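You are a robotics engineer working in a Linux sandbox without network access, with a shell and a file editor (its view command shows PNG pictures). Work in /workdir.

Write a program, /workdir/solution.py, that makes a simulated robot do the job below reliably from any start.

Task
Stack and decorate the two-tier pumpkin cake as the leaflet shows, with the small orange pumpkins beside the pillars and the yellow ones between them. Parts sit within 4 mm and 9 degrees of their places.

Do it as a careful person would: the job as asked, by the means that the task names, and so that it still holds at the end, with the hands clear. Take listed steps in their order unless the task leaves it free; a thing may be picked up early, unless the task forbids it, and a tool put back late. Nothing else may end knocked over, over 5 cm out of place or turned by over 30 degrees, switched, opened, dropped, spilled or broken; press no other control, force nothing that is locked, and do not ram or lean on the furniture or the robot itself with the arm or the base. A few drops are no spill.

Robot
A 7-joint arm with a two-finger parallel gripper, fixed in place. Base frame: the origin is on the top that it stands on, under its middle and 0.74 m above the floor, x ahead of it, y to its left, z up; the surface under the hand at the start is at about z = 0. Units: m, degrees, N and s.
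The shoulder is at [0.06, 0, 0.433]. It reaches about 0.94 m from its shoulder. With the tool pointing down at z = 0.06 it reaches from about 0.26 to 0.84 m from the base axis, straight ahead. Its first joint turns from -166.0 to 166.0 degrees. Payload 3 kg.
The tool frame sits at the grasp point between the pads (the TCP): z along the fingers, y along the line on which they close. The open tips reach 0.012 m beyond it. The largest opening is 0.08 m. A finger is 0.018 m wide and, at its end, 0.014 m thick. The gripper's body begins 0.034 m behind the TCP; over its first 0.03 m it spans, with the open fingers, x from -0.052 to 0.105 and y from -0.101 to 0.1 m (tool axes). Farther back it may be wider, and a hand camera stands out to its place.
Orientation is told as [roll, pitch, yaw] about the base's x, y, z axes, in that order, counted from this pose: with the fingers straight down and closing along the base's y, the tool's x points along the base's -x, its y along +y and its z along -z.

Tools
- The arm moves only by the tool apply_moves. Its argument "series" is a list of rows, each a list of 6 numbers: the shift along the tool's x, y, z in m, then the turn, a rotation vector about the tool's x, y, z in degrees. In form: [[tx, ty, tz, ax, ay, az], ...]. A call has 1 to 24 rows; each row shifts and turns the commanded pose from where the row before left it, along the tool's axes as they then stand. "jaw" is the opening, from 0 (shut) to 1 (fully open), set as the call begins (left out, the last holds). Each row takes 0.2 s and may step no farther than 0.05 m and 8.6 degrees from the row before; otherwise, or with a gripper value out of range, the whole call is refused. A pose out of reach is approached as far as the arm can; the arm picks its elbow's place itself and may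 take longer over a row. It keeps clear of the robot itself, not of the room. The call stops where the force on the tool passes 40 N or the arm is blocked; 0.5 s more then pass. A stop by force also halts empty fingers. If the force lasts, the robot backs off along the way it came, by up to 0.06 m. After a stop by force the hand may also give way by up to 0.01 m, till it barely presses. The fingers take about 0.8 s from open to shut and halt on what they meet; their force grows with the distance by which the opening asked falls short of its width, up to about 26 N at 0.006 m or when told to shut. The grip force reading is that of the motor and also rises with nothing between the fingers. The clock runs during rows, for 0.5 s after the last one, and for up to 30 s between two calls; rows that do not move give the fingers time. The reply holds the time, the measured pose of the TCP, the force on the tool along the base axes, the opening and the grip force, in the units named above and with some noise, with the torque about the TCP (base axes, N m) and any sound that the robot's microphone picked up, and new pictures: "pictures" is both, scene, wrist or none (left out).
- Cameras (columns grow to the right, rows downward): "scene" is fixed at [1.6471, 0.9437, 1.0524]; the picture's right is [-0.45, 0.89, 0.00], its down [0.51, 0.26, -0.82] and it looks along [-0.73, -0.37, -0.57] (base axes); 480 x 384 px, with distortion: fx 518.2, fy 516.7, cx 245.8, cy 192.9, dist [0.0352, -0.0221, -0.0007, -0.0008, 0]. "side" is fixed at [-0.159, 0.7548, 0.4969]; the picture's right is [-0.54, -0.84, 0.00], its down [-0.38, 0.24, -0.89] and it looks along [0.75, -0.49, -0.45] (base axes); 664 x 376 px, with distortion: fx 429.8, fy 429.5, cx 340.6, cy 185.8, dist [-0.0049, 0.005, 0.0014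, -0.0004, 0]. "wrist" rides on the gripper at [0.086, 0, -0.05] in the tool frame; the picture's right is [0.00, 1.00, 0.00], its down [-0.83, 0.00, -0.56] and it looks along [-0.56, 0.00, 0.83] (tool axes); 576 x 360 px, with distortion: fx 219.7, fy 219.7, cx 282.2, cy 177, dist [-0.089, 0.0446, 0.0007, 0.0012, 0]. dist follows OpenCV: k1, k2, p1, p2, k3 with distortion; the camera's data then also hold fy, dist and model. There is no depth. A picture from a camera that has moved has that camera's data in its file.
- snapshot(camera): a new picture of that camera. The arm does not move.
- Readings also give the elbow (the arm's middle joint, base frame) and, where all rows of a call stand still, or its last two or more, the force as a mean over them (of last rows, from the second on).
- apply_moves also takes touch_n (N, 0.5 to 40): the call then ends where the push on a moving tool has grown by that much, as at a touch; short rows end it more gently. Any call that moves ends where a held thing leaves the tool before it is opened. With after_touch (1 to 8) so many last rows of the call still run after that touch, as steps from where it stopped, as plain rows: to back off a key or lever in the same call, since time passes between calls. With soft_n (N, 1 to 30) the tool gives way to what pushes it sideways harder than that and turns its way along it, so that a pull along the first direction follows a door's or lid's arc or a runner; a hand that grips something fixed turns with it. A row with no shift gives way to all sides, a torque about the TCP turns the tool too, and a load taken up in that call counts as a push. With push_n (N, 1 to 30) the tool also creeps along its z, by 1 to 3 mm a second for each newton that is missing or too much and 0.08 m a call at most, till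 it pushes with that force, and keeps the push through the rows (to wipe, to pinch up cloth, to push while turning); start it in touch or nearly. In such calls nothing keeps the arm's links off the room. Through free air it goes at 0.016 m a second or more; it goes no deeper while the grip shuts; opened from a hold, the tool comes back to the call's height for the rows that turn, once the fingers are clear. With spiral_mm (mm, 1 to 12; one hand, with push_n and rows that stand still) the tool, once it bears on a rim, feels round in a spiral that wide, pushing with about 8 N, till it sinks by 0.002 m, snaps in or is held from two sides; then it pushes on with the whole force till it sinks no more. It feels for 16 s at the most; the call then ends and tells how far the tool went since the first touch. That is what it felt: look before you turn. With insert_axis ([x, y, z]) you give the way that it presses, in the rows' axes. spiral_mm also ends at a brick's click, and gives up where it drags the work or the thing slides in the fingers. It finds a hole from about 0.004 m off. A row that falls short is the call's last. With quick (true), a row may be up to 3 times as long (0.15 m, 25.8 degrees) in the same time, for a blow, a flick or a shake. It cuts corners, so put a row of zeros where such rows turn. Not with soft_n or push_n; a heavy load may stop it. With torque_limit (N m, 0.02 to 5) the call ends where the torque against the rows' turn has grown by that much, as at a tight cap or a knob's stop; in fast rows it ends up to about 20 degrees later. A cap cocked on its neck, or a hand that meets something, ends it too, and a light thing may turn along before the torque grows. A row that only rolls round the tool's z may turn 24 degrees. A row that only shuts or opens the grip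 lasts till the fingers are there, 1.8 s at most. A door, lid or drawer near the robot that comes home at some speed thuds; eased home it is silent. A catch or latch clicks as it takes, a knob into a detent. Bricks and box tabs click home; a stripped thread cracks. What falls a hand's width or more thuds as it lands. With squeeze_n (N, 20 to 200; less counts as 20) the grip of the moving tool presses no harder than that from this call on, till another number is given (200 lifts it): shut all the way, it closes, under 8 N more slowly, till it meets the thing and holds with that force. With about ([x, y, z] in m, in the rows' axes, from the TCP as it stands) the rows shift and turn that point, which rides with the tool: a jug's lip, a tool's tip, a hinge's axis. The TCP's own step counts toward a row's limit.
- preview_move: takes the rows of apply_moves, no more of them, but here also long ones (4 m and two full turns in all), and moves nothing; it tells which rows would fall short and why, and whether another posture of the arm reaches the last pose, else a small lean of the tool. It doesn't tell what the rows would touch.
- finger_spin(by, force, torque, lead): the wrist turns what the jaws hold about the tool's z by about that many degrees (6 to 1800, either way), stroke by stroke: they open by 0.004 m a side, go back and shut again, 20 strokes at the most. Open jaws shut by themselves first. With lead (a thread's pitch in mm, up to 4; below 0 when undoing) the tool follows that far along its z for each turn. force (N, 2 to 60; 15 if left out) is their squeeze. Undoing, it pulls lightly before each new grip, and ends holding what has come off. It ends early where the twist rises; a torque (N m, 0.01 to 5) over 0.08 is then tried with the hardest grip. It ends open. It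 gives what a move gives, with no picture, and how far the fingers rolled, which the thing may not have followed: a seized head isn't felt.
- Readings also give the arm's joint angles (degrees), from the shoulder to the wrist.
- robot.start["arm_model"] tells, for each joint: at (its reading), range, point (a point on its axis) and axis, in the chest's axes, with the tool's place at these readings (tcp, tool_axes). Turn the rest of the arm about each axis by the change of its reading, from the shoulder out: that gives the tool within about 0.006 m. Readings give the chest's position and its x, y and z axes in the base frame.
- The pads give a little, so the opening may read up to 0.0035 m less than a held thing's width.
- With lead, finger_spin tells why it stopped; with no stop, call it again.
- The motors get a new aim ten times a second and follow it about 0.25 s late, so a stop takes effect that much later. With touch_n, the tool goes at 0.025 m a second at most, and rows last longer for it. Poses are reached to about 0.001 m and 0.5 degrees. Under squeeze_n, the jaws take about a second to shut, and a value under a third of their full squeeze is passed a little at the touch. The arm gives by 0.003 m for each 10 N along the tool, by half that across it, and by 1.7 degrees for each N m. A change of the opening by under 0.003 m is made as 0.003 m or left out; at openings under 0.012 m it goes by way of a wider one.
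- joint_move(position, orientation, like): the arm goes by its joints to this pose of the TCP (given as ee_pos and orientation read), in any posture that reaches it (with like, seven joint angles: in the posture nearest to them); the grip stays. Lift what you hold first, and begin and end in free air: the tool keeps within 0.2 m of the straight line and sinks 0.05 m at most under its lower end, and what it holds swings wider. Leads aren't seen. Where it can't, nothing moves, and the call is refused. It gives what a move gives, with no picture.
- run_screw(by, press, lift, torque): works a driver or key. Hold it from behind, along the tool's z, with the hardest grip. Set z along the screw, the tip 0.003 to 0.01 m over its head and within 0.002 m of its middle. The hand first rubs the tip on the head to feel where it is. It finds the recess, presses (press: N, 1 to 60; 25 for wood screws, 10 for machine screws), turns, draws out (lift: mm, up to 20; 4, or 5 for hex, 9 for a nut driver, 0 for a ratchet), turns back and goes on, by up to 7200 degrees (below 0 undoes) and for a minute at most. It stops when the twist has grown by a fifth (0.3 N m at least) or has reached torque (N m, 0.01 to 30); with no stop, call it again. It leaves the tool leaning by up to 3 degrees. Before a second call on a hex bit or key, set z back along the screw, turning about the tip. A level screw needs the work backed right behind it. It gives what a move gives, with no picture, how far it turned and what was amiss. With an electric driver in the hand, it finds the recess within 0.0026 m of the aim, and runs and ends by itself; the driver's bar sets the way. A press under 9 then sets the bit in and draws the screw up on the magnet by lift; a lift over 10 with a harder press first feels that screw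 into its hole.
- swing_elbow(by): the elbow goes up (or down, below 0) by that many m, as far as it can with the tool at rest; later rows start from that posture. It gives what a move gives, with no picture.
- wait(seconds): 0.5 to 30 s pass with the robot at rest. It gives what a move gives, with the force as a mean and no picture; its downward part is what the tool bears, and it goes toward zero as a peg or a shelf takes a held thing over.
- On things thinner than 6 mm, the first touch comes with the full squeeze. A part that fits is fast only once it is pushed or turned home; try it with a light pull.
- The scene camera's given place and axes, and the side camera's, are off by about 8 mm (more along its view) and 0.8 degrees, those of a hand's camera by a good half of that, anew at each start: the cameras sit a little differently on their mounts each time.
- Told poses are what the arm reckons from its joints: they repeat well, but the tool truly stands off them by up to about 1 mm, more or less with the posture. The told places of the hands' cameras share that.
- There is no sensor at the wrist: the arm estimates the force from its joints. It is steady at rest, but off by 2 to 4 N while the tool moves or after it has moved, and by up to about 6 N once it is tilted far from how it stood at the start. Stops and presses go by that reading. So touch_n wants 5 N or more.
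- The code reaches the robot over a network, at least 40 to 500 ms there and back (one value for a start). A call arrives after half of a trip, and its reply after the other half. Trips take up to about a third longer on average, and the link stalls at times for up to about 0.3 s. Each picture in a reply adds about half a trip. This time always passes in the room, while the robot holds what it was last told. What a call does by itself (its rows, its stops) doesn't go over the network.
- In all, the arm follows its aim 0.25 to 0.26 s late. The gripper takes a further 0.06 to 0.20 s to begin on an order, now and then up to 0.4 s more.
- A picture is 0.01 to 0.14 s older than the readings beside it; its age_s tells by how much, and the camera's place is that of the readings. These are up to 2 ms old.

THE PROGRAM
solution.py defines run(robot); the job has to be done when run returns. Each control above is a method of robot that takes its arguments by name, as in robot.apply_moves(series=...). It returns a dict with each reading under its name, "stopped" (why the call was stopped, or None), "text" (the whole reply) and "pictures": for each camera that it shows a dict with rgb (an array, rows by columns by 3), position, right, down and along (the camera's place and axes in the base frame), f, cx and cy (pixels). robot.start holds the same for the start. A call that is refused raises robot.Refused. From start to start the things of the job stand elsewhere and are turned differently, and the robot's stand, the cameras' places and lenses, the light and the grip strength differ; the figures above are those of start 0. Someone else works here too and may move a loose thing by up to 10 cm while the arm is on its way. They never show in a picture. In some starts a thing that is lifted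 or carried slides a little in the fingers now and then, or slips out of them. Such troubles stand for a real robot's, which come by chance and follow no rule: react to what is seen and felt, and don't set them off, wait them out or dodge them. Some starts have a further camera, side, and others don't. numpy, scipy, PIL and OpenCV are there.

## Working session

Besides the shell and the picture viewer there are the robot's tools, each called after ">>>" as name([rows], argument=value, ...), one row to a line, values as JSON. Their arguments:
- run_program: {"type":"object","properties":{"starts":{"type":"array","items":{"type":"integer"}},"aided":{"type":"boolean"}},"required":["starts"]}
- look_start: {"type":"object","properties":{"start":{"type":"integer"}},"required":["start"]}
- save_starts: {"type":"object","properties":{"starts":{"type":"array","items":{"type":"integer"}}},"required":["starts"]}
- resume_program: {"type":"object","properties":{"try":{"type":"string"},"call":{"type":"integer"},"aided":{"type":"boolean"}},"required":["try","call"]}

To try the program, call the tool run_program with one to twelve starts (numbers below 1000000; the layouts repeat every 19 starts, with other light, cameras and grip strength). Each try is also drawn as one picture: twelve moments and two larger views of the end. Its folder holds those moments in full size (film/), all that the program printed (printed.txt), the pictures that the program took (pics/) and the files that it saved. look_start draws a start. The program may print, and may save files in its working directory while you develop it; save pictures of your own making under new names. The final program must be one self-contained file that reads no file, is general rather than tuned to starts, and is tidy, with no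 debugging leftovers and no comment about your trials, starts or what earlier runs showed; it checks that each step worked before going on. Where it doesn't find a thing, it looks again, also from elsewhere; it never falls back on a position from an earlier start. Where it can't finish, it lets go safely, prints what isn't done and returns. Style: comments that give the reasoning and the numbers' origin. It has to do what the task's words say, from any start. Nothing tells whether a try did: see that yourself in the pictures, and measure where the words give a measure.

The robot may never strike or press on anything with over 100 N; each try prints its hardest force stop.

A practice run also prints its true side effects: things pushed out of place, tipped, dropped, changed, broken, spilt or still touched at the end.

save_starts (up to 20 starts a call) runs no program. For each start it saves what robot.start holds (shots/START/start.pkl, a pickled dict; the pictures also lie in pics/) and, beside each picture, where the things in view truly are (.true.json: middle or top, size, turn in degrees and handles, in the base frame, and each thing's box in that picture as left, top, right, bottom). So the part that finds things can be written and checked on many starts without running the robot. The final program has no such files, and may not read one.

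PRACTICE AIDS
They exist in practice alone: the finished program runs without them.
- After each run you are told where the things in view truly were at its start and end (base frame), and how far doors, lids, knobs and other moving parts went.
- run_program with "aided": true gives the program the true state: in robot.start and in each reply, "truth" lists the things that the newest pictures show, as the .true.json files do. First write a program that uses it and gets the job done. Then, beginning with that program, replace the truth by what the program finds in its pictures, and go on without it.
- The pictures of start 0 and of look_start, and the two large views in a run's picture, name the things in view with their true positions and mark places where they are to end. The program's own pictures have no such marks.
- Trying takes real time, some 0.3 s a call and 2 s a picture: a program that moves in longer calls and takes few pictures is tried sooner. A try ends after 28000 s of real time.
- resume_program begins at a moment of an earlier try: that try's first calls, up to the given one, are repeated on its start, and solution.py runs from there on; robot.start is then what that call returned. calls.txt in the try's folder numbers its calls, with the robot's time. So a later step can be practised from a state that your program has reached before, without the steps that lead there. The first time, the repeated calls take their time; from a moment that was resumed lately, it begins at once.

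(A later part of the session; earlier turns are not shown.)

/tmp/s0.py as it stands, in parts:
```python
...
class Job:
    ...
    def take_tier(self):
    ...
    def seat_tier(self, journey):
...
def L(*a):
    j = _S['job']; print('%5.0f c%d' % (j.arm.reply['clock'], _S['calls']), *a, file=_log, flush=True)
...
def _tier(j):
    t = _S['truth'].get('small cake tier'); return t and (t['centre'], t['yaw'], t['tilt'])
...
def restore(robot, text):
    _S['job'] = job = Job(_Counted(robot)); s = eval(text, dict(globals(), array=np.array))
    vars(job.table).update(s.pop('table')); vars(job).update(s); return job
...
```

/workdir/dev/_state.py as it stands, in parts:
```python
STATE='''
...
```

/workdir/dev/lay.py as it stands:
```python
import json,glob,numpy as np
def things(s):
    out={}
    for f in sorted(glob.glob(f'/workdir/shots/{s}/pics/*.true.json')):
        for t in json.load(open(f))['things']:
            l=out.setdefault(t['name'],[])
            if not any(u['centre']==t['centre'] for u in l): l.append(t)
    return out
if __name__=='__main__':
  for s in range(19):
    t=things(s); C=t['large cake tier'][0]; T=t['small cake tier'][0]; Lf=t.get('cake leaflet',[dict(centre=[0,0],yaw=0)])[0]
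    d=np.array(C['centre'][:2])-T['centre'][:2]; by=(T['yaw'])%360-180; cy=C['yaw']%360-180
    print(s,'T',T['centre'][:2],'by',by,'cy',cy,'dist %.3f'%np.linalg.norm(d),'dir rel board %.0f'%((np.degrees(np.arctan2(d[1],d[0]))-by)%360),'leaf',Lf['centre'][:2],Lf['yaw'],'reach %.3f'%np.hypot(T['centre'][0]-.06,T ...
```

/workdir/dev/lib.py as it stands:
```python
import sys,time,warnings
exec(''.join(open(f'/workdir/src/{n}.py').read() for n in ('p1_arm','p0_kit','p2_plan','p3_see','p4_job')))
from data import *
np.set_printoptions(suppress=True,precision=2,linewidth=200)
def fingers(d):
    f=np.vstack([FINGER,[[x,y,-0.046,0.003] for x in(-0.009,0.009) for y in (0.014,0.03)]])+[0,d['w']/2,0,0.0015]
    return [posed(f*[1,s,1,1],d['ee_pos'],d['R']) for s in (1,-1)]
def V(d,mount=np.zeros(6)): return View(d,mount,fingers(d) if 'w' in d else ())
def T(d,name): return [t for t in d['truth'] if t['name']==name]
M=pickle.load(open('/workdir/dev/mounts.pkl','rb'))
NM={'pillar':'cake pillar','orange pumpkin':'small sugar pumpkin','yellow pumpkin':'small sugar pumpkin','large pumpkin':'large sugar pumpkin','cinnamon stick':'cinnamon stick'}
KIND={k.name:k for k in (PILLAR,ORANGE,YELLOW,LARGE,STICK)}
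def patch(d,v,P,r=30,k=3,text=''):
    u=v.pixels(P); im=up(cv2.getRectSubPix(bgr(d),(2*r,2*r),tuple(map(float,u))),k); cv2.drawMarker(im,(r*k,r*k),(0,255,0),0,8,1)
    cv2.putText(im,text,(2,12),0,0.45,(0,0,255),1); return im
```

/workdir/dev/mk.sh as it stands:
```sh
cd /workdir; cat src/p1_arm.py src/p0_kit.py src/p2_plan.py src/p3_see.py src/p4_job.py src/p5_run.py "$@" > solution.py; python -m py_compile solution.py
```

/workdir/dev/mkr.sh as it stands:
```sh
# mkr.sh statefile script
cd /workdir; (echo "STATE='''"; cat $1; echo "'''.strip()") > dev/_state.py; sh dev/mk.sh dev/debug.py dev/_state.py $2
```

```bash
cd /workdir; cat src/p4_job.py src/p5_run.py
```

```text
# ------------------------------------------------------------------- ways of doing each thing

CAMERA = np.array([0.087, 0.0, -0.05])                                      # in the tool's axes
CAMERA_AXES = np.array([[0, 1, 0], [-0.83, 0, -0.56], [-0.56, 0, 0.83]]).T  # right, down, along
GAZE = 23       # from the fingers to the middle of the picture's part above them

Grip = namedtuple('Grip', 'kind tip axis')  # a held part's lower end and its axis, in the tool's axes


def part_balls(grip):
    kind = grip.kind
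    if kind in (PILLAR, STICK):
        stations = [(h, kind.radius) for h in np.linspace(kind.radius, kind.top - kind.foot - kind.radius, 12)]
    else:
        stations = [(0.002, 0.002), (0.01, 0.002), ((kind.holder + kind.top) / 2 - kind.foot, kind.radius)]
    return np.array([[*(grip.tip + h * grip.axis), r] for h, r in stations])


def finger_balls(opening):
    """Each finger with its mount, a little enlarged: what has to be left out of a picture."""
    finger = np.vstack([FINGER, [[x, y, -0.046, 0.003] for x in (-0.009, 0.009) for y in (0.014, 0.03)]])
    finger = finger + [0, opening / 2, 0, 0.0015]
    return [finger, finger * [1, -1, 1, 1]]


def sight_balls(target):
    """Points on the line from the camera to `target` (tool axes), which must not be hidden."""
    way = CAMERA - target
    lengths = np.arange(0.02, np.linalg.norm(way), 0.01)
    return np.c_[target + lengths[:, None] * unit(way), np.zeros(len(lengths))]


def way_out(R):
    """Straight up; backward along the fingers where they lie nearly level under something."""
    return UP if R[2, 2] < -0.8 else -R[:, 2]


class Table:
    """Where the things are, as last seen."""

    def __init__(self):
        self.cake = self.leaflet = None
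        self.board = None       # the tier board: its pedestal, and the azimuth of the pillars' end
        self.tier = None        # the small tier's middle while it stands on the pedestal
        self.patches = []       # the two blue boards, as points
        self.waiting = []       # (kind, place) of the parts in their holders
        self.holders = []       # (kind, place) of the emptied holders
        self.filled = set()     # the PLACES that are done
        self.stacked = []       # (radius, top) of the small tier and of what stands on it

    def hole(self, place):
        if place.ring:
            return self.cake.hole(place)
        return at_height(self.cake.middle, self.stacked[(LARGE, STICK).index(place.kind)][1])

    def drums(self):
        """The cake so far."""
        drums = [(*self.cake.middle[:2], CAKE_RADIUS, 0, CAKE_TOP)]
        drums += [(*self.hole(p)[:2], p.kind.radius, 0, seated_top(p.kind, CAKE_TOP)) for p in self.filled if p.ring]
        if self.stacked:
            drums.append((*self.cake.middle[:2], PLATE_RADIUS, 0, PILLAR_TOP + PLATE_THICKNESS))
        return drums + [(*self.cake.middle[:2], radius, 0, top) for radius, top in self.stacked]

    def obstacles(self, skip=None, sink=None, floor=BOARD_TOP):
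        """`skip`: a spot whose things are left out. `sink`: the height of a top that a part goes into."""
        drums = [(*p[:2], kind.radius, 0, kind.top) for kind, p in self.waiting]
        drums += [(*p[:2], 0.012 if kind is PILLAR else 0.009, 0, kind.holder) for kind, p in self.holders]
        if self.board:
            drums.append((*self.board.middle[:2], PEDESTAL_RADIUS, 0, PEDESTAL_TOP))
        if self.tier is not None:
            drums += [(*self.tier[:2], PLATE_RADIUS, 0, PEDESTAL_TOP + PLATE_THICKNESS),
                      (*self.tier[:2], TIER_RADIUS, 0, PEDESTAL_TOP + TIER_HEIGHT)]
        drums = [d for d in drums if skip is None or apart(d, skip) > 0.02]
        if self.cake:
            drums += [(*d[:4], d[4] - 0.03 * (d[4] == sink)) for d in self.drums()]
        if not self.leaflet:
            return Obstacles(drums, floor=LEAFLET_TOP)
        axes, half = turned('z', self.leaflet.yaw) @ turned('y', LEAFLET_LEAN), np.array([0.03, *LEAFLET_SIZE / 2])
        return Obstacles(drums, [(self.leaflet.middle + axes @ (half * [1, 0, 1]), axes, half)], floor)


def view_ways(points, distance, slants, balls, earlier=(), toward=None):
    """Poses that show the points above the fingers, looking at one of the `slants` from straight down."""
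    for (rank, slant), yaw in itertools.product(enumerate(slants), range(0, 360, 15)):
        R = leaning(yaw, slant - GAZE)
        camera = points.mean(axis=0) - distance * leaning(yaw, slant)[:, 2]
        right, down, ahead = ((points - camera) @ R @ CAMERA_AXES).T
        outside = (np.abs(right) > 1.15 * ahead) | (down < -0.75 * ahead) | (down > 0.27 * ahead)
        again = sum(np.linalg.norm(camera - c) < 0.3 * distance for c in earlier)
        astray = 0.0 if toward is None else abs(wrap(yaw - toward)) / 60
        yield Way(3 * outside.mean() + 0.1 * rank + again + astray, [(camera - R @ CAMERA, R)], [balls])


def pick_ways(kind, spot):
    """Look from 6 cm back, slide in along the fingers, lift clear of the holder, and leave."""
    spread, shut = hand_balls(kind.opening), hand_balls(2 * kind.radius)
    for (rank, lean), yaw in itertools.product(enumerate(kind.leans), range(0, 360, 15 if kind is not STICK else 6)):
        R = leaning(yaw, lean)
        fingers = R[:, 2]
        grasp = at_height(spot, kind.grip) - kind.short * fingers
        grip = Grip(kind, R.T @ (at_height(spot, kind.foot) - grasp), R.T @ UP)
        lifted = grasp + (kind.holder - kind.foot + 0.002) * UP
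        sight = sight_balls(R.T @ (at_height(spot, kind.top) - grasp) + [0, 0, 0.06])
        poses = [grasp - 0.06 * fingers, grasp - 0.025 * fingers, grasp, lifted, lifted + 0.05 * way_out(R)]
        balls = [np.vstack([spread, sight]), spread, spread, shut, np.vstack([shut, part_balls(grip)])]
        yield Way(0.1 * rank, [(p, R) for p in poses], balls, grip)


def set_ways(grip, hole):
    """Look from a little way out, come over the hole, sink the part, open; the part's axis is upright."""
    kind = grip.kind
    lean = np.degrees(np.arctan2(-grip.axis[0], -grip.axis[2]))
    holding, spread = np.vstack([hand_balls(2 * kind.radius), part_balls(grip)]), hand_balls(kind.opening - 0.004)
    for yaw in range(0, 360, 10):
        R = leaning(yaw, lean)
        over = hole - R @ grip.tip
        look = over + 0.008 * UP + (0.03 * UP if lean > 0 else -0.05 * R[:, 2])    # the part mustn't hide the hole
        poses = [look, over + 0.008 * UP, over - kind.sunk * UP]
        balls = [np.vstack([holding, sight_balls(R.T @ (hole - look))]), holding, spread]
        yield Way(0.0, [(p, R) for p in poses], balls)


# The small tier is wider than the jaws open and its plate is too thin to carry it in a pinch, so it
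# is taken as a sandwich: one finger under the plate, the other on the icing. The hand is 0.2 m tall
# this way round and can only get under the plate pitched by 29 degrees; the lower finger then tips
# the tier on its pedestal. Each stage is (distance of the lower pad's heel from the pedestal's axis,
# its height, the hand's pitch). The tip stops 3 mm short of the pedestal, and the last stage is such
# that the tier lies parallel to the fingers when the upper pad arrives, else that pad levers it out.
HEEL = np.array([0.0, -FULL_OPENING / 2, -0.005])
SCOOP = [(0.097, 0.066, 36), (0.077, 0.0505, 34), (0.065, 0.0495, 31), (0.056, 0.0495, 29),
         (0.050, 0.0515, 27.5), (0.0495, 0.058, 22), (0.047, 0.060, 19.5)]
LIFT = [(0.008, 17), (0.03, 14), (0.13, 14)]    # (rise, pitch) with the tier in the grip
# The upper pad only gets wholly onto the icing if the tier overhangs toward the hand. Its pegs
# stand 11 mm off the pedestal, so this much is free.
OVERHANG = 0.008
SANDWICH = 0.045       # the opening at which the cake pushes back with about 6 N; 7 N would dent it

# The tier in that grip, in the tool's axes: the middle of its underside and its axis, and the
# hand's azimuth from a peg.
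HeldTier = namedtuple('HeldTier', 'middle axis offset')
WELL_HELD = HeldTier(np.array([0.0, -TIER_HEIGHT / 2, 0.041]), np.array([0.0, 1.0, 0.0]), 60.0)


def tier_balls(held):
    """The plate's rim, the circle of the pegs' tips and the cake."""
    forward = unit(np.cross([1, 0, 0], held.axis))
    rim = circle(1, 0, 24) @ [np.cross(held.axis, forward), forward, held.axis]
    return np.vstack([np.c_[held.middle + radius * rim + rise * held.axis, np.full(len(rim), ball)]
                      for radius, rise, ball in ((0.064, 0.002, 0.004), (0.042, -0.006, 0.006), (0.03, 0.034, 0.018))])


def heel_pose(middle, azimuth, reach, height, pitch):
    """The pose of the open hand whose lower pad's heel is `reach` from the axis through `middle`."""
    R = sideways(azimuth, pitch)
    return at_height(middle + reach * heading(azimuth), height) - R @ HEEL, R


def scoop_poses(middle, azimuth):
    """From above, under the plate, and up again."""
    poses = [heel_pose(middle, azimuth, *stage) for stage in SCOOP]
    lifted = [(poses[-1][0] + rise * UP, sideways(azimuth, pitch)) for rise, pitch in LIFT]
    return [(poses[0][0] + 0.1 * UP, poses[0][1])] + poses + lifted


PUSH_OPENING = 0.016


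def push_ways(middle, goal):
    """Two finger tips, a little apart so that it doesn't turn, slide the tier by its upper edge.

    The hand leans over the tier, as its far side is out of the upright hand's reach.
    """
    ahead = unit(at_height(goal - middle, 0))
    for (rank, lean), flip in itertools.product(enumerate((12, 20, 28)), (0, 1)):
        R = leaning(azimuth_of(ahead) + 180 * flip, (2 * flip - 1) * lean)
        flank = 0.0083 * np.sign(R[2, 0]) * R[:, 0]     # half a finger's width, less what the gap swallows
        end = at_height(goal - TIER_RADIUS * ahead, PEDESTAL_TOP + TIER_HEIGHT) + flank
        behind = end - (apart(goal, middle) + 0.009) * ahead
        poses = [behind + 0.05 * UP, behind, end, end - 0.008 * ahead, behind + 0.05 * UP]
        yield Way(0.2 * rank, [(p, R) for p in poses], [HAND] * len(poses))


# The tier comes down tilted, far peg first, as the hand has to pitch by this much to pass the pumpkins.
SEATING_PITCH = 19.5
# (rise, shift toward the hand) of that peg's root over its pillar's mouth; it comes down on its own slant.
LOWER = [(0.06, 0.0), (0.016, -0.004), (0.009, -0.003), (0.003, -0.001)]
# Opened, the lower finger lets the near pegs down into their pillars. Its heel follows the plate's
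# arc, so as not to drag it: (shift outward, height, pitch). Then it leaves between plate and pumpkin.
SINK = [(0.001, 0.143, 23.5), (0.0015, 0.136, 27.5), (0.002, 0.129, 30.5), (0.003, 0.1235, 33)]
LEAVE = [(0.06, 0.1235, 27), (0.085, 0.1245, 22), (0.12, 0.137, 22), (0.15, 0.2, 22)]


def stack_poses(held, cake, pillar):
    """`pillar`: the azimuth of the one that takes the far peg."""
    far = wrap(held.offset - 180, 120) + 180
    toward = np.array([np.sin(np.radians(far)), 0, -np.cos(np.radians(far))])
    peg = held.middle + PILLAR_RING * unit(toward - (toward @ held.axis) * held.axis)
    R, out = sideways(pillar + far, SEATING_PITCH), heading(pillar + far)
    seated = at_height(cake.middle + PILLAR_RING * heading(pillar), PILLAR_TOP) - R @ peg
    poses = [(seated + rise * UP + shift * out, R) for rise, shift in LOWER]
    heel = poses[-1][0] + R @ HEEL
    axis = heel - (heel - cake.middle) @ out * out
    return (poses + [heel_pose(heel, pillar + far, *stage) for stage in SINK]
            + [heel_pose(axis, pillar + far, *stage) for stage in LEAVE])


def carry_poses(first, last, height):
    """Stops between two poses, close enough for joint moves to keep the tier level."""
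    start = azimuth_of(-first[1][:, 2])
    turn = wrap(azimuth_of(-last[1][:, 2]) - start)
    return [(at_height(first[0] + share * (last[0] - first[0]), height), sideways(start + share * turn, LIFT[-1][1]))
            for share in np.linspace(0, 1, int(abs(turn) / 25) + 3)]


Journey = namedtuple('Journey', 'azimuth offset pillar height')


def tier_ways(board, cake):
    """The whole journey at once, as the wrist must not flip on it.

    The pegs can't be seen; they lie 60 and 180 degrees from the board's long axis. Midway between
    two of them the tier tips straight; from nearer to one it tends to roll off sideways.
    """
    spread, holding = hand_balls(FULL_OPENING), np.vstack([hand_balls(SANDWICH), tier_balls(WELL_HELD)])
    upper = HAND[HAND[:, 1] > -0.05]    # at the pillars, the lower end passes the cake alike from all sides
    for side, off in itertools.product((0, 120, 240), (0, -3, 3, -6, 6, -9, 9, -12, 12, -16, 16, -20, 20)):
        azimuth, held = board.yaw + side + off, WELL_HELD._replace(offset=60 + off)
        taking = scoop_poses(board.middle, azimuth)
        for pillar, height in itertools.product(cake.yaw + np.array([0, 120, 240]), (0.24, 0.3)):
            seating = stack_poses(held, cake, pillar)
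            carry = carry_poses(taking[-1], seating[0], height)
            balls = ([spread] * (1 + len(SCOOP)) + [holding] * (len(LIFT) + len(carry) + 1)
                     + [upper] * (len(seating) - 1))
            yield Way(abs(off) / 5 + height, taking + carry + seating, balls, Journey(azimuth, held.offset, pillar, height))


# ----------------------------------------------------------------------------------- the job

class Job:
    ATTEMPTS = 4        # at each step

    def __init__(self, robot):
        self.robot, self.arm, self.table = robot, Arm(robot), Table()
        self.planner = Planner(self.arm)
        self.mount, self.calibrated = np.zeros(6), False
        self.held = None        # a Grip or a HeldTier
        self.origin = None      # how the held thing was taken: (poses, index of the grasp, opening)

    # ------------------------------------------------------------------------------ moving

    def load(self):
        if self.held is None:
            return []
        return [part_balls(self.held) if isinstance(self.held, Grip) else tier_balls(self.held)]

    def check_hold(self):
        """A hard part keeps the jaws apart (the pads give by up to 5 mm); the soft tier pushes back."""
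        if isinstance(self.held, Grip):
            holding = -0.006 < self.arm.width - 2 * self.held.kind.radius < 0.003
        else:
            holding = self.held is None or self.arm.squeeze > 2
        if not holding:
            self.held = None
            raise Trouble('the thing is not in the fingers')

    def follow(self, motion):
        """A stop for a lost thing also comes when it has only slid; then the move goes on."""
        for _ in range(3):
            stopped = motion()
            self.check_hold()
            if not stopped:
                return
            if 'left the tool' not in stopped:
                break
        raise Trouble(f'the arm was stopped ({stopped})')

    def go(self, p, R, **options):
        self.follow(lambda: self.arm.move(p, R, **options))

    def plan(self, ways, obstacles, what, least=0.001):
        way = self.planner.best(ways, obstacles, least)
< truncated lines 284-392 >
...tch[::7] + 0.09 * UP])
            view = self.look_at(points, 0.3, (15, 5, -15, 28), earlier, hidden=cake)
            poses = on_blue(view, grid(patch.mean(axis=0), 0.2, 0.003))
            for shape, count in ((PILLAR, 3), (LARGE, 1), (ORANGE, 6), (STICK, 1)):
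                for kind, spot in find_parts(view, shape, poses, count):
                    if all(apart(spot, other) > 0.03 for _, other in table.waiting):
                        table.waiting.append((kind, spot))
            if table.tier is None and not table.stacked:
                table.tier = find_tier(view, patch.mean(axis=0), 0.15)
                if table.tier is not None:
                    table.board = find_board(view, table.tier) or table.board
            if not self.missing() and (table.stacked or table.tier is not None and table.board):
                return

    def survey(self):
        view = self.overview()
        if self.calibrated:
            self.locate_cake()
        else:
            self.calibrate()
            view.remount(self.mount)
            self.table.leaflet = find_leaflet(view, self.table.cake.middle, self.table.leaflet) or self.table.leaflet
        self.look_at_boards()

    # ------------------------------------------------------------------- the upright parts

    def pick(self, kind):
        table, arm = self.table, self.arm
        options = [(self.planner.best(pick_ways(kind, spot), table.obstacles(skip=spot)), spot)
                   for other, spot in table.waiting if other is kind]
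        if not any(way for way, _ in options):
            raise Trouble(f'no {kind.name} was found within reach')
        way, spot = min((option for option in options if option[0]), key=lambda option: option[0].cost)
        arm.jaws(kind.opening)
        self.travel(way)
        # Measured again from the very posture that takes it, so that the arm's own errors cancel.
        found = find_parts(self.view(), kind, grid(spot, 0.006, 0.003), 1)
        if not found or found[0][0] is not kind or apart(found[0][1], spot) > 0.006:
            raise Trouble(f'the {kind.name} is not where it was')
        poses = [(p + found[0][1] - spot, R) for p, R in way.poses]
        self.go(*poses[1])
        self.go(*poses[2], step=0.008)
        arm.jaws(0.0, squeeze_n=20 if kind is STICK else 200)       # the full squeeze cracks cinnamon
        table.waiting = [entry for entry in table.waiting if entry[1] is not spot]
        table.holders.append((kind, spot))
        self.held, self.origin = way.note, (poses, 2, kind.opening)
        self.check_hold()
        self.go(*poses[3], step=0.006)
        self.go(*poses[4])

    def sight_hole(self, view, place):
        """The hole as this picture has it; one that doesn't show is inferred from the nearest marks."""
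        table = self.table
        hole = table.hole(place)
        if not place.ring:
            return find_hole(view, hole, PICK_HOLE if place.kind is LARGE else STICK_HOLE, 0.005)
        marks = sight_marks(view, table.cake, table.filled)
        if place in marks or not marks:
            return marks.get(place)
        return hole + np.average([at_height(p - table.hole(other), 0) for other, p in marks.items()], axis=0,
                                 weights=[(apart(p, hole) + 0.02) ** -2 for p in marks.values()])

    def come_over(self, place):
        """Brings the held part to its hole; returns the hole and the tool's axes."""
        table, confirmed = self.table, False
        for _ in range(3):
            expected = table.hole(place)
            way = self.plan(set_ways(self.held, expected), table.obstacles(sink=expected[2]), 'the hole')
            self.travel(way)
            hole = self.sight_hole(self.view(), place)
            if hole is not None or confirmed:
                return expected if hole is None else hole, way.poses[0][1]
            self.locate_cake()
            confirmed = apart(table.hole(place), expected) < 0.003
        raise Trouble('the hole was not found')

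    def enters(self, over, R):
        """Sinks the tip 8 mm, feeling at rest after each step, as the force is unsteady on the move.

        A tip beside the hole meets about 1.5 N for each mm, so these steps end under the 7 N that dent.
        """
        arm = self.arm
        self.go(over + 0.002 * UP, R, step=0.004, rest=2)
        force, sag = arm.force[2], arm.p[2] - over[2] - 0.002
        for depth in (0.001, 0.0022, 0.0036, 0.0055, 0.008):
            self.go(over - depth * UP, R, rest=2)
            if arm.force[2] - force > 3.2 or arm.p[2] - (over[2] - depth) - sag > 0.0015:
                self.go(over + 0.005 * UP, R)
                return False
        return True

    def set_in(self, place):
        table, arm, kind = self.table, self.arm, place.kind
        hole, R = self.come_over(place)
        aim = hole - R @ self.held.tip
        self.follow(lambda: arm.align(aim + 0.008 * UP, R, self.held.tip))
        # A hole catches a tip from 2 mm off; a ring of tries that far apart covers 4 mm.
        forward = azimuth_of(np.cross(R[:, 1], UP))
        tries = [aim] + [aim + 0.0025 * heading(forward + angle) for angle in (0, 180, 60, 240, 120, 300)]
        over = next((p for p in tries if self.enters(p, R)), None)
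        if over is None:
            raise Trouble(f'the {kind.name} did not go into its hole')
        # The fit is loose, so the part settles by itself; the last 3.5 mm are spare for one that has slid.
        arm.move(over - (kind.sunk - 0.0035) * UP, R, step=0.005, touch_n=6)
        self.check_hold()
        if over[2] - arm.p[2] < kind.sunk - 0.009:
            self.go(over + 0.008 * UP, R, step=0.005)
            raise Trouble(f'the {kind.name} stuck in its hole')
        self.held = None
        arm.jaws(kind.opening - 0.004 * (kind is not STICK))
        table.filled.add(place)
        if not place.ring:
            table.stacked.append((kind.radius, seated_top(kind, hole[2])))
        self.go(arm.aim[0] - 0.03 * R[:, 2], R, step=0.01)
        self.go(arm.aim[0] + 0.03 * UP, R)
        earlier = []
        if not (stands_in(self.view(), kind, hole) or any(
                stands_in(self.look_at(hole + circle(0.04, 0.02), 0.2, (30, 40), earlier), kind, hole) for _ in range(3))):
            table.filled.remove(place)
            del table.stacked[len(table.stacked) - (not place.ring):]
            raise Trouble(f'the {kind.name} does not stand in its hole')

    def add_part(self, place):
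        if self.held is None:
            self.pick(place.kind)
        self.set_in(place)

    # ---------------------------------------------------------------------- the small tier

    def measure_tier(self):
        """The tier and its board in one picture, so that the one is known well against the other."""
        table, earlier = self.table, []
        for _ in range(3):
            points = table.board.middle + board_edges(0.01, 3)[0] @ turned('z', table.board.yaw).T
            view = self.look_at(points, 0.3, (10, 0, 25), earlier)
            tier, board = find_tier(view, table.board.middle, 0.03), find_board(view, table.board.middle)
            if tier is not None and board:
                table.tier, table.board = tier, board
                return
        raise Trouble('the small tier is not on its pedestal')

    def overhang_tier(self, azimuth):
        table = self.table
        for _ in range(4):
            goal = table.board.middle + OVERHANG * heading(azimuth)
            if apart(table.tier, goal) < 0.002:
                return
            way = self.plan(push_ways(table.tier, goal), table.obstacles(), 'the small tier')
            self.arm.jaws(PUSH_OPENING)
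            self.travel(way)
            self.follow(lambda: self.arm.align(*way.poses[1]))
            self.go(*way.poses[2], step=0.002)
            for pose in way.poses[3:]:
                self.go(*pose)
            self.arm.jaws(FULL_OPENING)
            self.measure_tier()
        raise Trouble('the small tier did not slide to the edge of its pedestal')

    def sight_held_tier(self):
        """Measures the tier in the grip; returns a view of what lies beyond it."""
        arm, picture = self.arm, self.arm.picture()
        self.check_hold()
        view = View(picture, self.mount, [posed(balls, arm.p, arm.R) for balls in finger_balls(arm.width)])
        fit = fit_tier(view, arm.p + arm.R @ self.held.middle, arm.R @ self.held.axis, squashed=0.16)
        if fit is None:
            raise Trouble('the small tier sits badly in the grip')
        self.held = self.held._replace(middle=arm.R.T @ (fit[0] - arm.p), axis=arm.R.T @ fit[1])
        # Farther out than 47 mm the pad is on the cake's rounded edge, and it works its way out.
        if self.held.middle[2] > 0.047 or self.held.axis[1] < np.cos(np.radians(6)):
            raise Trouble('the small tier sits badly in the grip')
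        return View(picture, self.mount, [posed(balls, arm.p, arm.R) for balls in finger_balls(arm.width) + self.load()])

    def scoop_tier(self):
        """Brings the lower finger under the plate; returns the journey and the poses of the pickup."""
        table, arm = self.table, self.arm
        arm.jaws(FULL_OPENING, squeeze_n=200)
        self.measure_tier()
        # The hand's model is generous at its lower end, which has to come within a hair of the table.
        obstacles = table.obstacles(skip=table.board.middle, floor=-0.01)
        way = self.plan(tier_ways(table.board, table.cake), obstacles, 'the small tier', least=0.0005)
        azimuth = way.note.azimuth
        self.overhang_tier(azimuth)
        self.travel(way)
        self.follow(lambda: arm.align(*scoop_poses(table.board.middle, azimuth)[1]))
        fit = fit_tier(self.view(), at_height(table.tier, PEDESTAL_TOP), UP)
        if fit is None:
            raise Trouble('the small tier is not where it was')
        # Sideways the hand lines up with the tier; ahead it is the pedestal that limits it.
        overhang = (table.tier - table.board.middle) @ heading(azimuth)
        poses = scoop_poses(fit[0] - overhang * heading(azimuth), azimuth)
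        for pose in poses[2:5]:
            self.go(*pose, step=0.004)
        for pose in poses[5:len(SCOOP)]:
            self.go(*pose, step=0.002, turn=1.0)
        return way.note, poses

    def close_on_tier(self, pose):
        """The jaws start to close slowly with the last step, and meet the cake once the arm is at rest."""
        self.go(*pose, jaw=SANDWICH / FULL_OPENING, squeeze_n=20)
        self.arm.wait(1.5)

    def take_tier(self):
        journey, poses = self.scoop_tier()
        self.close_on_tier(poses[len(SCOOP)])
        self.held, self.origin = WELL_HELD._replace(offset=journey.offset), (poses, len(SCOOP), FULL_OPENING)
        self.table.tier = None
        for pose in poses[len(SCOOP) + 1:-1]:
            self.go(*pose, step=0.003, turn=1.5)
        self.sight_held_tier()
        self.go(*poses[-1], step=0.01)
        return journey

    def carry_tier(self, pose, height):
        for p, R in carry_poses((self.arm.p, self.arm.R), pose, height) + [pose]:
            q = self.planner.posture(p, R, self.arm.q)
            if q is None:
                raise Trouble('there is no free way for the small tier')
            self.follow(lambda: self.planner.swing(p, R, q))

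    def seat_tier(self, journey):
        table, arm = self.table, self.arm
        self.carry_tier(stack_poses(self.held, table.cake, journey.pillar)[0], journey.height)
        # The tier and the pillars' mouths in one picture: the camera's errors are the same for both.
        mouths = sight_marks(self.sight_held_tier(), table.cake, table.filled)
        if len(mouths) < 2:
            raise Trouble('the pillars are not where they were')
        shift = at_height(np.mean([p - table.hole(place) for place, p in mouths.items()], axis=0), 0)
        cake = table.cake._replace(middle=table.cake.middle + shift)
        poses = stack_poses(self.held, cake, journey.pillar)
        self.follow(lambda: arm.align(*poses[1]))
        for pose in poses[2:len(LOWER)]:
            self.go(*pose, step=0.002)
        self.held = None
        arm.jaws(FULL_OPENING)
        table.stacked.append((TIER_RADIUS, TIER_TOP))
        for pose in poses[len(LOWER):-2]:
            self.go(*pose, step=0.003, turn=1.5)
        self.go(*poses[-2], step=0.01)
        fit = fit_tier(self.view(), at_height(cake.middle, PILLAR_TOP), UP)
        self.go(*poses[-1])
        # A peg on a pillar's rim would hold that side 12 mm up, which tilts the tier by 10 degrees.
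        if fit is None or np.linalg.norm(fit[0] - at_height(cake.middle, PILLAR_TOP)) > 0.004 or fit[1][2] < np.cos(np.radians(3)):
            raise Trouble('the small tier does not sit on its pillars')

    def stack_tier(self):
        self.locate_cake()
        self.seat_tier(self.take_tier())

    # ---------------------------------------------------------------------------- the whole

    def put_back(self):
        """Takes the held thing back along the way it was taken."""
        poses, grasp, opening = self.origin
        q = self.planner.posture(*poses[-1])
        self.travel(Way(0.0, poses[-1:], None, q=self.arm.q if q is None else q))
        for pose in poses[-2:grasp:-1]:
            self.go(*pose, step=0.006, turn=1.5)
        self.arm.move(*poses[grasp], step=0.003, turn=1.5, touch_n=6)
        self.held = None
        self.arm.jaws(opening)
        for pose in poses[grasp - 1::-1]:
            self.go(*pose, step=0.005, turn=1.5)

    def attempt(self, step, *arguments):
        """After any trouble, everything is looked at anew: things may have been moved or have fallen."""
        for failures in range(self.ATTEMPTS):
            try:
                if failures:
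                    self.back_off()
                    if isinstance(self.held, HeldTier) or self.held and failures == 2:
                        self.put_back()
                if failures or not self.table.patches:
                    self.survey()
                return step(*arguments)
            except Trouble as trouble:
                last = trouble
        raise last

    def give_up(self, trouble):
        try:
            self.back_off()
            if self.held:
                self.put_back()
        except Trouble as further:
            print(f'Could not put the held thing back: {further}.')
        left = [place.kind.name for place in PLACES + TOPPINGS if place not in self.table.filled]
        print(f'Stopped: {trouble}. Not done:', ', '.join(left + ['small tier'] * (not self.table.stacked)))

    def run(self):
        self.glance()
        try:
            for place in PLACES:
                self.attempt(self.add_part, place)
            self.attempt(self.stack_tier)
            for place in TOPPINGS:
                self.attempt(self.add_part, place)
        except Trouble as trouble:
            self.give_up(trouble)


def run(robot):
    Job(robot).run()
```

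```bash
cd /workdir; sed -n 42,165p src/p5_run.py
```

```text
    def go(self, p, R, **options):
        self.follow(lambda: self.arm.move(p, R, **options))

    def plan(self, ways, obstacles, what, least=0.001):
        way = self.planner.best(ways, obstacles, least)
        if way is None:
            raise Trouble(f'there is no free way to {what}')
        return way

    def travel(self, way):
        balls = np.vstack([hand_balls(self.arm.width), *self.load()])
        self.follow(lambda: self.planner.travel(way, self.table.obstacles(), balls))

    def back_off(self):
        """Out from between things after a step has failed; a hand that is high up is clear already."""
        arm = self.arm
        if self.table.obstacles().gap(posed(np.vstack([hand_balls(arm.width), *self.load()]), arm.p, arm.R)) < 0.01:
            arm.move(arm.p + 0.04 * (UP if self.held else way_out(arm.R)), arm.R, step=0.005)

    # ----------------------------------------------------------------------------- looking

    def view(self, hidden=()):
        picture, arm = self.arm.picture(), self.arm
        self.check_hold()
        carried = finger_balls(arm.width) + self.load()
        return View(picture, self.mount, [posed(balls, arm.p, arm.R) for balls in carried] + list(hidden))

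    def look_at(self, points, distance, slants, earlier=None, toward=None, hidden=()):
        """Goes where the points are in view, but not to an `earlier` place of the camera."""
        earlier = [] if earlier is None else earlier
        balls = np.vstack([hand_balls(self.arm.width), *self.load()])
        ways = view_ways(points, distance, slants, balls, earlier, toward)
        self.travel(self.plan(ways, self.table.obstacles(), 'look from', least=0.012))
        view = self.view(hidden)
        earlier.append(view.origin)
        return view

    def glance(self):
        """A first idea of the cake and the leaflet from the fixed camera, good to about 2 cm."""
        view = View(self.robot.start['pictures']['scene'])
        for middle, _, _ in search(view, CAKE_PATTERN, grid([0.3, 0], 0.75, 0.02), 0.02, least=0.7):
            self.table.cake, self.table.leaflet = Disc(middle, 0.0), find_leaflet(view, middle, least=0.55)

    def overview(self):
        """From high up: the cake roughly, the leaflet and the two boards; sweeps the table if need be."""
        table, earlier = self.table, []
        sweep = [0.5 * heading(azimuth) for azimuth in (0, 35, -35, 70, -70)]
        middle = table.cake.middle if table.cake else sweep.pop(0)
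        for _ in range(9):
            points = circle(0.25, 0.03)
            if table.leaflet:       # the boards lie left and right of the cake, as the leaflet faces it
                points = points * [0.8, 1.5, 1] @ turned('z', table.leaflet.yaw).T
            view = self.look_at(middle + points, 0.46, (5, 15, -10), earlier)
            found = search(view, CAKE_PATTERN, grid(middle, 0.3, 0.015), 0.015, least=0.6)
            if found:
                middle = found[0][0]
                table.leaflet = (find_leaflet(view, middle, table.leaflet) or find_leaflet(view, middle)
                                 or table.leaflet)
                table.patches = blue_patches(view, middle)
                if table.leaflet and len(table.patches) == 2:
                    table.cake = Disc(middle, table.cake.yaw if table.cake else 0.0)
                    return view
            elif sweep:
                middle = sweep.pop(0)
        raise Trouble('the cake, the leaflet and the two boards were not all found')

    def calibrate(self):
        """The hand's camera is up to 1 cm off its told place; the cake's holes, seen from four sides, tell how."""
        table, views, cakes = self.table, [], []
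        for turn, slant in ((-70, 28), (70, 28), (0, 38), (0, -10), (-35, 10), (35, 10)):
            view = self.look_at(table.cake.middle + circle(0.09, CAKE_TOP), 0.21, (slant,),
                                toward=azimuth_of(table.cake.middle) + turn)
            cake = find_cake(view, table.cake.middle, 0.04, table.filled)
            if cake:
                views, cakes = views + [view], cakes + [cake]
            if len(views) == 4:
                mount, cake, misfit = calibrate(views, cakes, table.filled)
                if misfit < 1.2:
                    self.mount, self.calibrated, table.cake = mount, True, cake
                    return
                break
        raise Trouble("the cake's holes were not seen in the same places from four sides")

    def locate_cake(self):
        """By its marks; once the small tier covers those, by the topmost hole."""
        table, earlier = self.table, []
        for _ in range(3):
            top = table.stacked[-1][1] if table.stacked else CAKE_TOP
            view = self.look_at(table.cake.middle + circle(0.09, top), 0.23, (5, 18), earlier)
            if table.stacked:
                hole = find_hole(view, at_height(table.cake.middle, top), (PICK_HOLE, STICK_HOLE)[len(table.stacked) > 1], 0.025)
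                cake = None if hole is None else table.cake._replace(middle=at_height(hole, 0))
            else:
                cake = find_cake(view, table.cake.middle, 0.12, table.filled)
            if cake:
                table.cake = cake
                return
        raise Trouble('the cake is not where it was')

    def missing(self):
        """The kinds of which fewer are known than the cake still needs."""
        needed = [place.kind for place in PLACES + TOPPINGS if place not in self.table.filled]
        known = [kind for kind, _ in self.table.waiting] + ([self.held.kind] if isinstance(self.held, Grip) else [])
        return [kind for kind in set(needed) if known.count(kind) < needed.count(kind)]

    def look_at_boards(self):
        """Finds the parts and the small tier; looks from other sides while something is missing."""
        table, earlier = self.table, []
        table.waiting, table.tier = [], None
        # What stands on the cake must not be taken for a part on a board behind it.
        cake = [np.c_[np.vstack([circle(r, z) for z in (0, top)]) + [x, y, 0], np.zeros(24)]
                for x, y, r, _, top in table.drums()]
        for patch in table.patches * 4:
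            points = np.vstack([patch[::3], patch[::7] + 0.09 * UP])
            view = self.look_at(points, 0.3, (15, 5, -15, 28), earlier, hidden=cake)
            poses = on_blue(view, grid(patch.mean(axis=0), 0.2, 0.003))
            for shape, count in ((PILLAR, 3), (LARGE, 1), (ORANGE, 6), (STICK, 1)):
                for kind, spot in find_parts(view, shape, poses, count):
                    if all(apart(spot, other) > 0.03 for _, other in table.waiting):
                        table.waiting.append((kind, spot))
            if table.tier is None and not table.stacked:
                table.tier = find_tier(view, patch.mean(axis=0), 0.15)
                if table.tier is not None:
```

```bash
cd /workdir; cat dev/e3.py; cat dev/w.py dev/t2.py dev/ed.py; ls runs | tail -5
```

```text
def tier_rep(job,base,az):
    arm=job.arm; e=heading(az)
    def rep(tag):
        pic=arm.picture(); t=[t for t in arm.reply['truth'] if t['name']=='small cake tier'][0]
        a=np.radians(t['tilt']); e=unit(at_height(-arm.R[:,2],0)); ax=np.cos(a)*UP-np.sin(a)*e; c=t['centre']-0.021*ax
        f=fit_tier(View(pic,job.mount,[posed(b,arm.p,arm.R) for b in finger_balls(arm.width)]),c,ax,squashed=max(0,1-arm.width/0.054))
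        if f: c,ax=f[:2]
        print(tag,'' if f else 'nofit','tilt %.1f roll %.1f yaw %d'%(np.degrees(np.arcsin(-ax@e)),np.degrees(np.arcsin(ax@np.cross(UP,e))),t['yaw']),arm.R.T@(c-arm.p)*1e3,'%.1f/%.1f'%(arm.width*1e3,arm.squeeze),'S' if arm.reply['stopped'] else '',flush=True)
        return (arm.R.T@(c-arm.p))[2]
    return rep
def trials(robot,cases,lift=True):
    global SANDWICH
    job=restore(robot,STATE); arm=job.arm; table=job.table
    base=[table.board.middle]; rep=tier_rep(job,base,0)
    job.check_hold=lambda: None
    best=job.planner.best; cache={}
    def cbest(ways,ob,least=0.001):
        if least!=0.0005: return best(ways,ob,least)
        if not cache: cache[0]=best(ways,ob,least)
        return cache[0]
    job.planner.best=cbest
    def st(): return '%.1f/%.1f%s'%(arm.width*1e3,arm.squeeze,'S' if arm.reply['stopped'] else '')
    for case in cases:
        SCOOP[-1]=(0.047,case[1]/1e3,case[2]); SANDWICH=case[0]/1e3
        try: journey,poses=job.scoop_tier()
        except Trouble: return
        base[0]=table.board.middle
        o=[case,'over %.1f'%((table.tier-table.board.middle)@heading(journey.azimuth)*1e3)]
        arm.move(*poses[len(SCOOP)],jaw=SANDWICH/.08,squeeze_n=20); o.append(st()); time.sleep(2.5); arm.reply=job.robot.apply_moves(series=[[0.0]*6]); o.append(st())
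        print(*o,end=' '); depth=rep('')
        if lift and depth<0.046:
            o=[]; job.held=WELL_HELD._replace(offset=journey.offset)
            for pose in poses[len(SCOOP)+1:-1]: arm.move(*pose,step=0.004,turn=1.5); o.append(st())
            arm.stay(8); o.append(st())
            rep('    '+' '.join(o))
            job.go(*poses[len(SCOOP)+1],step=0.005); job.go(*poses[len(SCOOP)],step=0.003,turn=1.5)
        job.held=None; arm.jaws(0.08,squeeze_n=200)
        for pose in poses[len(SCOOP)-1::-1]: job.go(*pose,step=0.005 if pose is not poses[0] else 0.02,turn=2)
def bench(robot):
    job=restore(robot,STATE); arm=job.arm; table=job.table
    base=[table.cake.middle]; rep=tier_rep(job,base,0); job.check_hold=lambda: None
    def st(): return '%.1f/%.1f%s'%(arm.width*1e3,arm.squeeze,'S'+arm.reply['stopped'][15] if arm.reply['stopped'] else '')
    pillar=min(table.cake.yaw+np.array([0,120,240]),key=lambda a:abs(wrap(a-150)))
    P=stack_poses(WELL_HELD._replace(middle=np.array([0,-0.028,0.040]),axis=turned('x',3)@[0,1,0]),table.cake,pillar)
    def enter():
        arm.jaws(0.08); job.travel(job.plan([Way(0,[P[-1]],[hand_balls(0.08)])],table.obstacles(),'x'))
        job.go(*P[-2]); job.follow(lambda: arm.align(*P[-3]))
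        for i in range(len(P)-4,len(LOWER)-2,-1): job.go(*P[i],step=0.003,turn=1.5)
    def call(rows,**k):
        t=arm.reply['clock']; arm.reply=job.robot.apply_moves(series=rows,**k); return '%.1f:'%(arm.reply['clock']-t)+st()
    return job,arm,P,rep,st,enter,call
def pedestal(robot,cases,scoops=3):
    job=restore(robot,STATE); arm=job.arm; table=job.table; job.check_hold=lambda: None; Z=[0.0]*6
    best=job.planner.best; cache={}
    def cbest(ways,ob,least=0.001):
        if least!=0.0005: return best(ways,ob,least)
        if not cache: cache[0]=best(ways,ob,least)
        return cache[0]
    job.planner.best=cbest
    def st(): return '%.1f/%.1f%s'%(arm.width*1e3,arm.squeeze,'S' if arm.reply['stopped'] else '')
    def call(rows,**k): arm.reply=job.robot.apply_moves(series=rows,**k); return st()
    def depth():
        t=tr(job.robot); return (arm.R.T@(t['centre']-arm.p))[2]*1e3
    cases=list(cases); less=0
    for s in range(scoops):
        try: journey,poses=job.scoop_tier()
        except Trouble: return
        job.go(*poses[len(SCOOP)])
        while cases:
            w,sq=cases.pop(0); print('%g,%d'%(w-less,sq),call([Z],jaw=(w-less)/80,squeeze_n=sq),call([Z]),end=' '); f=arm.squeeze; d=depth(); print('d%.0f'%d,end=' | ')
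            call([Z],jaw=1,squeeze_n=200)
            if f<3: less+=4
            if d>42 or less>4: break
        print()
        for pose in poses[len(SCOOP)-1::-1]: job.go(*pose,step=0.005 if pose is not poses[0] else 0.02,turn=2)
        if not cases or less>4: return
import sys; sys.path.insert(0,'/workdir/dev')
from lib import *
from lay import things
class Rb: pass
def world(s,done=True):
    t=things(s); rb=Rb(); rb.start=start(s); arm=Arm(rb); pl=Planner(arm); w=Table()
    C=t.get('large cake tier',[dict(centre=[0.474,-0.184,0],yaw=135)])[0]; cy=C['yaw']-180
    w.cake=Disc(at_height(C['centre'],0),wrap(cy+30)); T=t['small cake tier'][0]; w.tier=at_height(T['centre'],0); w.board=Pose(w.tier,wrap(T['yaw']-90))
    for n,k in (('cake pillar',PILLAR),('small sugar pumpkin',ORANGE)): w.holders+=[(k,at_height(u['centre'],0)) for u in t[n]]
    for n,k in (('large sugar pumpkin',LARGE),('cinnamon stick',STICK)): w.waiting+=[(k,at_height(u['centre'],0)) for u in t[n]]
    w.filled=set(PLACES)
    L=t.get('cake leaflet',[dict(centre=w.cake.middle+0.28*heading(cy-90),yaw=cy+180)])[0]; yaw=L['yaw']+90
    w.leaflet=Pose(at_height(L['centre'],0)-0.078*heading(yaw),yaw)
    return w,pl
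def state(f,s):
    rb=Rb(); rb.start=start(s); pl=Planner(Arm(rb)); d=eval(open(f).read(),dict(globals(),array=np.array)); w=Table(); vars(w).update(d['table']); return w,pl
def why(ob,balls):
    best=(9,)
    for i in range(len(ob.drums)):
        o=Obstacles(floor=-9); o.drums=ob.drums[i:i+1]; o.boxes=[]; g=o.gap(balls)
        if g<best[0]: best=(g,'r%.0f'%(ob.drums[i][2]*1e3),o)
    for i in range(len(ob.boxes)):
        o=Obstacles(floor=-9); o.boxes=ob.boxes[i:i+1]; g=o.gap(balls)
        if g<best[0]: best=(g,'box',o)
    g=(balls[:,2]-balls[:,3]).min()-ob.floor
    return '%3.0f%-4s'%(best[0]*1e3,best[1])+'f%3.0f'%(g*1e3)
import sys,time; sys.path.insert(0,'/workdir/dev')
from w import *
for s in map(int,sys.argv[1:]):
    w,pl=world(s); ob=w.obstacles(skip=w.board.middle,floor=-0.01); t=time.time()
    way=pl.best(tier_ways(w.board,w.cake),ob,0.0005)
    if not way: print(s,'none'); continue
    j=way.note; g=[ob.gap(posed(b,*p)) for p,b in zip(way.poses,way.balls)]; i=int(np.argmin(g))
    print(s,'%.0fs cost %.2f az %.0f rel %.0f off %.0f pillar %.0f h %.2f'%(time.time()-t,way.cost,j.azimuth%360,(j.azimuth-w.board.yaw)%360,j.offset,(j.pillar-w.cake.yaw)%360,j.height),i,len(g),why(ob,posed(way.balls[i],*way.poses[i])),np.round(way.q),flush=True)
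class Ed:
    def __init__(s,n): s.p=f'/workdir/src/{n}.py'; s.s=open(s.p).read()
    def __call__(s,a,b):
        assert s.s.count(a)==1,(s.s.count(a),a)
        s.s=s.s.replace(a,b); open(s.p,'w').write(s.s)
    def between(s,a,b,new):
        i=s.s.index(a); j=s.s.index(b,i) if b else len(s.s); s.s=s.s[:i]+new+s.s[j:]; open(s.p,'w').write(s.s)
133_start2
134_start0
135_start12
136_start0
137_start11
```

```bash
cd /workdir; cat > dev/e.py <<'EOF'
def run(robot):
    job=restore(robot,STATE)
    try:
        job.seat_tier(job.take_tier())
        L('tier', _tier(job))
    except Trouble as e: print('TROUBLE',e)
EOF
sh dev/mkr.sh runs/092_start0/state237_take_tier.txt dev/e.py; ls runs/092_start0/state*
```

```text
runs/092_start0/state000_survey.txt
runs/092_start0/state014_add_part.txt
runs/092_start0/state022_set_in.txt
runs/092_start0/state036_add_part.txt
runs/092_start0/state044_set_in.txt
runs/092_start0/state061_add_part.txt
runs/092_start0/state069_set_in.txt
runs/092_start0/state085_add_part.txt
runs/092_start0/state094_set_in.txt
runs/092_start0/state110_add_part.txt
runs/092_start0/state118_set_in.txt
runs/092_start0/state134_add_part.txt
runs/092_start0/state142_set_in.txt
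runs/092_start0/state160_add_part.txt
runs/092_start0/state170_set_in.txt
runs/092_start0/state185_add_part.txt
runs/092_start0/state193_set_in.txt
runs/092_start0/state209_add_part.txt
runs/092_start0/state217_set_in.txt
runs/092_start0/state235_stack_tier.txt
runs/092_start0/state237_take_tier.txt
runs/092_start0/state265_survey.txt
runs/092_start0/state273_stack_tier.txt
runs/092_start0/state275_take_tier.txt
runs/092_start0/state282_survey.txt
runs/092_start0/state290_stack_tier.txt
runs/092_start0/state292_take_tier.txt
runs/092_start0/state299_survey.txt
runs/092_start0/state307_stack_tier.txt
runs/092_start0/state309_take_tier.txt
```

>>> resume_program(try="092_start0", call=237, aided=true)

```text
start 0: the program ran to its end; ended at 444 s after 37 calls; force stops 0; side effects: cake upper broken; picture: runs/138_start0/film.png
truly, at the start (base frame, m): cake pillar middle [0.684, 0.355, 0.07], turned -177.0 degrees; cake pillar middle [0.749, 0.358, 0.07], turned -177.0 degrees; cake pillar middle [0.814, 0.362, 0.07], turned -177.0 degrees; small sugar pumpkin middle [0.262, 0.37, 0.036], turned -178.0 degrees; small sugar pumpkin middle [0.198, 0.368, 0.036], turned -178.0 degrees; small sugar pumpkin middle [0.2, 0.303, 0.036], turned -178.0 degrees; small sugar pumpkin middle [0.265, 0.305, 0.036], turned -178.0 degrees; small sugar pumpkin middle [0.133, 0.365, 0.036], turned -178.0 degrees; small sugar pumpkin middle [0.135, 0.3, 0.036], turned -178.0 degrees; small cake tier middle [0.757, 0.209, 0.073], turned -177.0 degrees; large sugar pumpkin middle [0.244, 0.21, 0.041], turned -178.0 degrees; cinnamon stick middle [0.159, 0.206, 0.032], turned -178.0 degrees; cake leaflet middle [0.465, -0.025, 0.133], turned 180.0 degrees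; large cake tier middle [0.465, 0.255, 0.039], turned -180.0 degrees
truly, at the end (base frame, m): cake pillar middle [0.503, 0.277, 0.069], turned -83.0 degrees; cake pillar middle [0.427, 0.277, 0.07], turned -112.0 degrees; cake pillar middle [0.464, 0.21, 0.069], turned -102.0 degrees; small sugar pumpkin middle [0.535, 0.296, 0.08], turned 112.0 degrees; small sugar pumpkin middle [0.465, 0.336, 0.08], turned -168.0 degrees; small sugar pumpkin middle [0.465, 0.174, 0.08], turned -12.0 degrees; small sugar pumpkin middle [0.394, 0.214, 0.08], turned 121.0 degrees; small sugar pumpkin middle [0.395, 0.296, 0.08], turned -134.0 degrees; small sugar pumpkin middle [0.535, 0.214, 0.08], turned 117.0 degrees; small cake tier middle [0.426, 0.195, 0.145], turned -86.0 degrees; large sugar pumpkin middle [0.244, 0.21, 0.041], turned -178.0 degrees; cinnamon stick middle [0.159, 0.206, 0.032], turned -178.0 degrees; large cake tier middle [0.465, 0.255, 0.039], turned -180.0 degrees; cake leaflet middle [0.465, -0.025, 0.133], turned 180.0 degrees; tier board middle [0.755, 0.243, 0.026], turned -177.0 degrees; decoration board middle [0.202, 0.258, 0.017], turned -178.0 degrees
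TROUBLE the thing is not in the fingers
```

```bash
cd /workdir; cat runs/138_start0/log.txt; tail -n 24 runs/138_start0/all.txt | cut -c1-190
```

```text
  382 c3 measure_tier [-0.2 -0.2  0. ] 93.2 ([0.757, 0.209, 0.073], -177.0, 0)
  405 c14 measure_tier [-7.3 -4.3  0. ] 93.2 ([0.75, 0.204, 0.073], -177.0, 0)
  431 c28 sight_held_tier [  0.6 -29.6  39.8] [-0.1 57.1  4.2] 60 0.0461 3.6 ([0.764, 0.215, 0.107], -177.0, 18) [ 15.  49.  -3. 107. 155.  55. -78.]
  443 c37    STOP joint_move the held thing left the tool; the commanded pose is now the measured o [0.6, 0.5, 0.8]
14 apply 1  405.0 [0.7763, 0.2438, 0.2387] [0.0, 13.0, 0.0] [1.4, -0.8, 1.4] 0.0799 0.1 
15 joint 0  409.4 [0.6985, 0.1707, 0.1951] [54.1, 0.2, -57.0] [1.0, -1.2, -1.2] 0.0799 0.1 
16 apply 17  413.4 [0.6991, 0.1708, 0.0942] [54.1, 0.2, -56.9] [1.7, -2.4, -0.4] 0.0799 0.1 
17 apply 1  414.3 [0.6988, 0.1711, 0.0954] [54.1, 0.2, -56.9] [1.4, -2.1, -1.7] 0.0799 0.1 
18 apply 1  415.2 [0.6989, 0.1712, 0.0954] [54.1, 0.2, -56.9] [1.5, -2.2, -1.7] 0.0799 0.0 
19 apply 7  417.5 [0.7148, 0.1814, 0.0817] [56.0, 0.0, -56.9] [0.3, -3.0, -1.7] 0.0799 0.1 
20 apply 3  418.8 [0.723, 0.1875, 0.0818] [59.0, 0.0, -56.9] [-0.1, -1.7, -0.7] 0.0799 0.0 
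21 apply 2  419.9 [0.7294, 0.1917, 0.0828] [60.9, -0.2, -56.9] [-0.4, -3.2, -1.4] 0.0799 0.1 
22 apply 3  421.2 [0.7342, 0.194, 0.0848] [62.5, 0.0, -56.9] [0.0, -2.6, -1.6] 0.0799 0.2 
23 apply 6  423.0 [0.7319, 0.1926, 0.0931] [67.8, 0.0, -57.0] [1.6, -1.6, -4.7] 0.0799 0.0 
24 apply 1 jaw 0.0450 424.4 [0.733, 0.1931, 0.0961] [70.7, 0.0, -57.0] [1.6, -1.6, -2.7] 0.0536 13.6 
25 wait 0  426.6 [0.7328, 0.193, 0.0962] [70.6, 0.1, -57.0] [1.1, -2.5, -3.0] 0.0454 2.4 
26 apply 3  427.9 [0.7323, 0.1926, 0.1044] [72.8, -0.2, -57.1] [1.2, -2.0, -4.9] 0.0461 3.9 
27 apply 8  430.3 [0.7328, 0.1937, 0.1263] [76.0, -0.1, -56.7] [1.9, -1.8, -5.6] 0.0461 3.6 
28 apply 1  431.2 [0.7326, 0.1935, 0.1262] [76.1, -0.2, -56.7] [1.7, -2.0, -5.7] 0.0461 3.6 
29 apply 11  434.3 [0.7319, 0.193, 0.2257] [76.0, -0.2, -56.7] [0.9, -2.5, -6.0] 0.0461 3.8 
30 joint 0  435.2 [0.7321, 0.1924, 0.2394] [76.0, -0.2, -56.7] [0.7, -2.2, -6.3] 0.0461 4.0 
31 joint 0  436.7 [0.6906, 0.2012, 0.2398] [76.1, 0.0, -37.1] [1.5, -0.9, -4.0] 0.0461 3.7 
32 joint 0  438.1 [0.6499, 0.2092, 0.2402] [76.0, 0.2, -17.8] [2.7, -1.9, -5.8] 0.0461 4.0 
33 joint 0  439.5 [0.6085, 0.2172, 0.2402] [76.1, -0.3, 1.7] [1.8, -0.3, -3.3] 0.0461 4.2 
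34 joint 0  440.7 [0.5666, 0.2267, 0.2398] [75.9, -0.3, 21.0] [2.8, -1.2, -4.1] 0.0461 4.8 
35 joint 0  442.0 [0.5262, 0.2348, 0.24] [75.9, 0.1, 40.4] [1.5, -2.1, -4.0] 0.0464 5.0 
36 joint 0  443.1 [0.4851, 0.2427, 0.2396] [75.7, -0.1, 59.9] [2.2, -0.2, -3.2] 0.0464 5.1 
37 joint 0  444.2 [0.4853, 0.2435, 0.2431] [74.5, 0.1, 59.9] [0.6, 0.5, 0.8] 0.0446 0.1 the held thing left the tool; the comman
```

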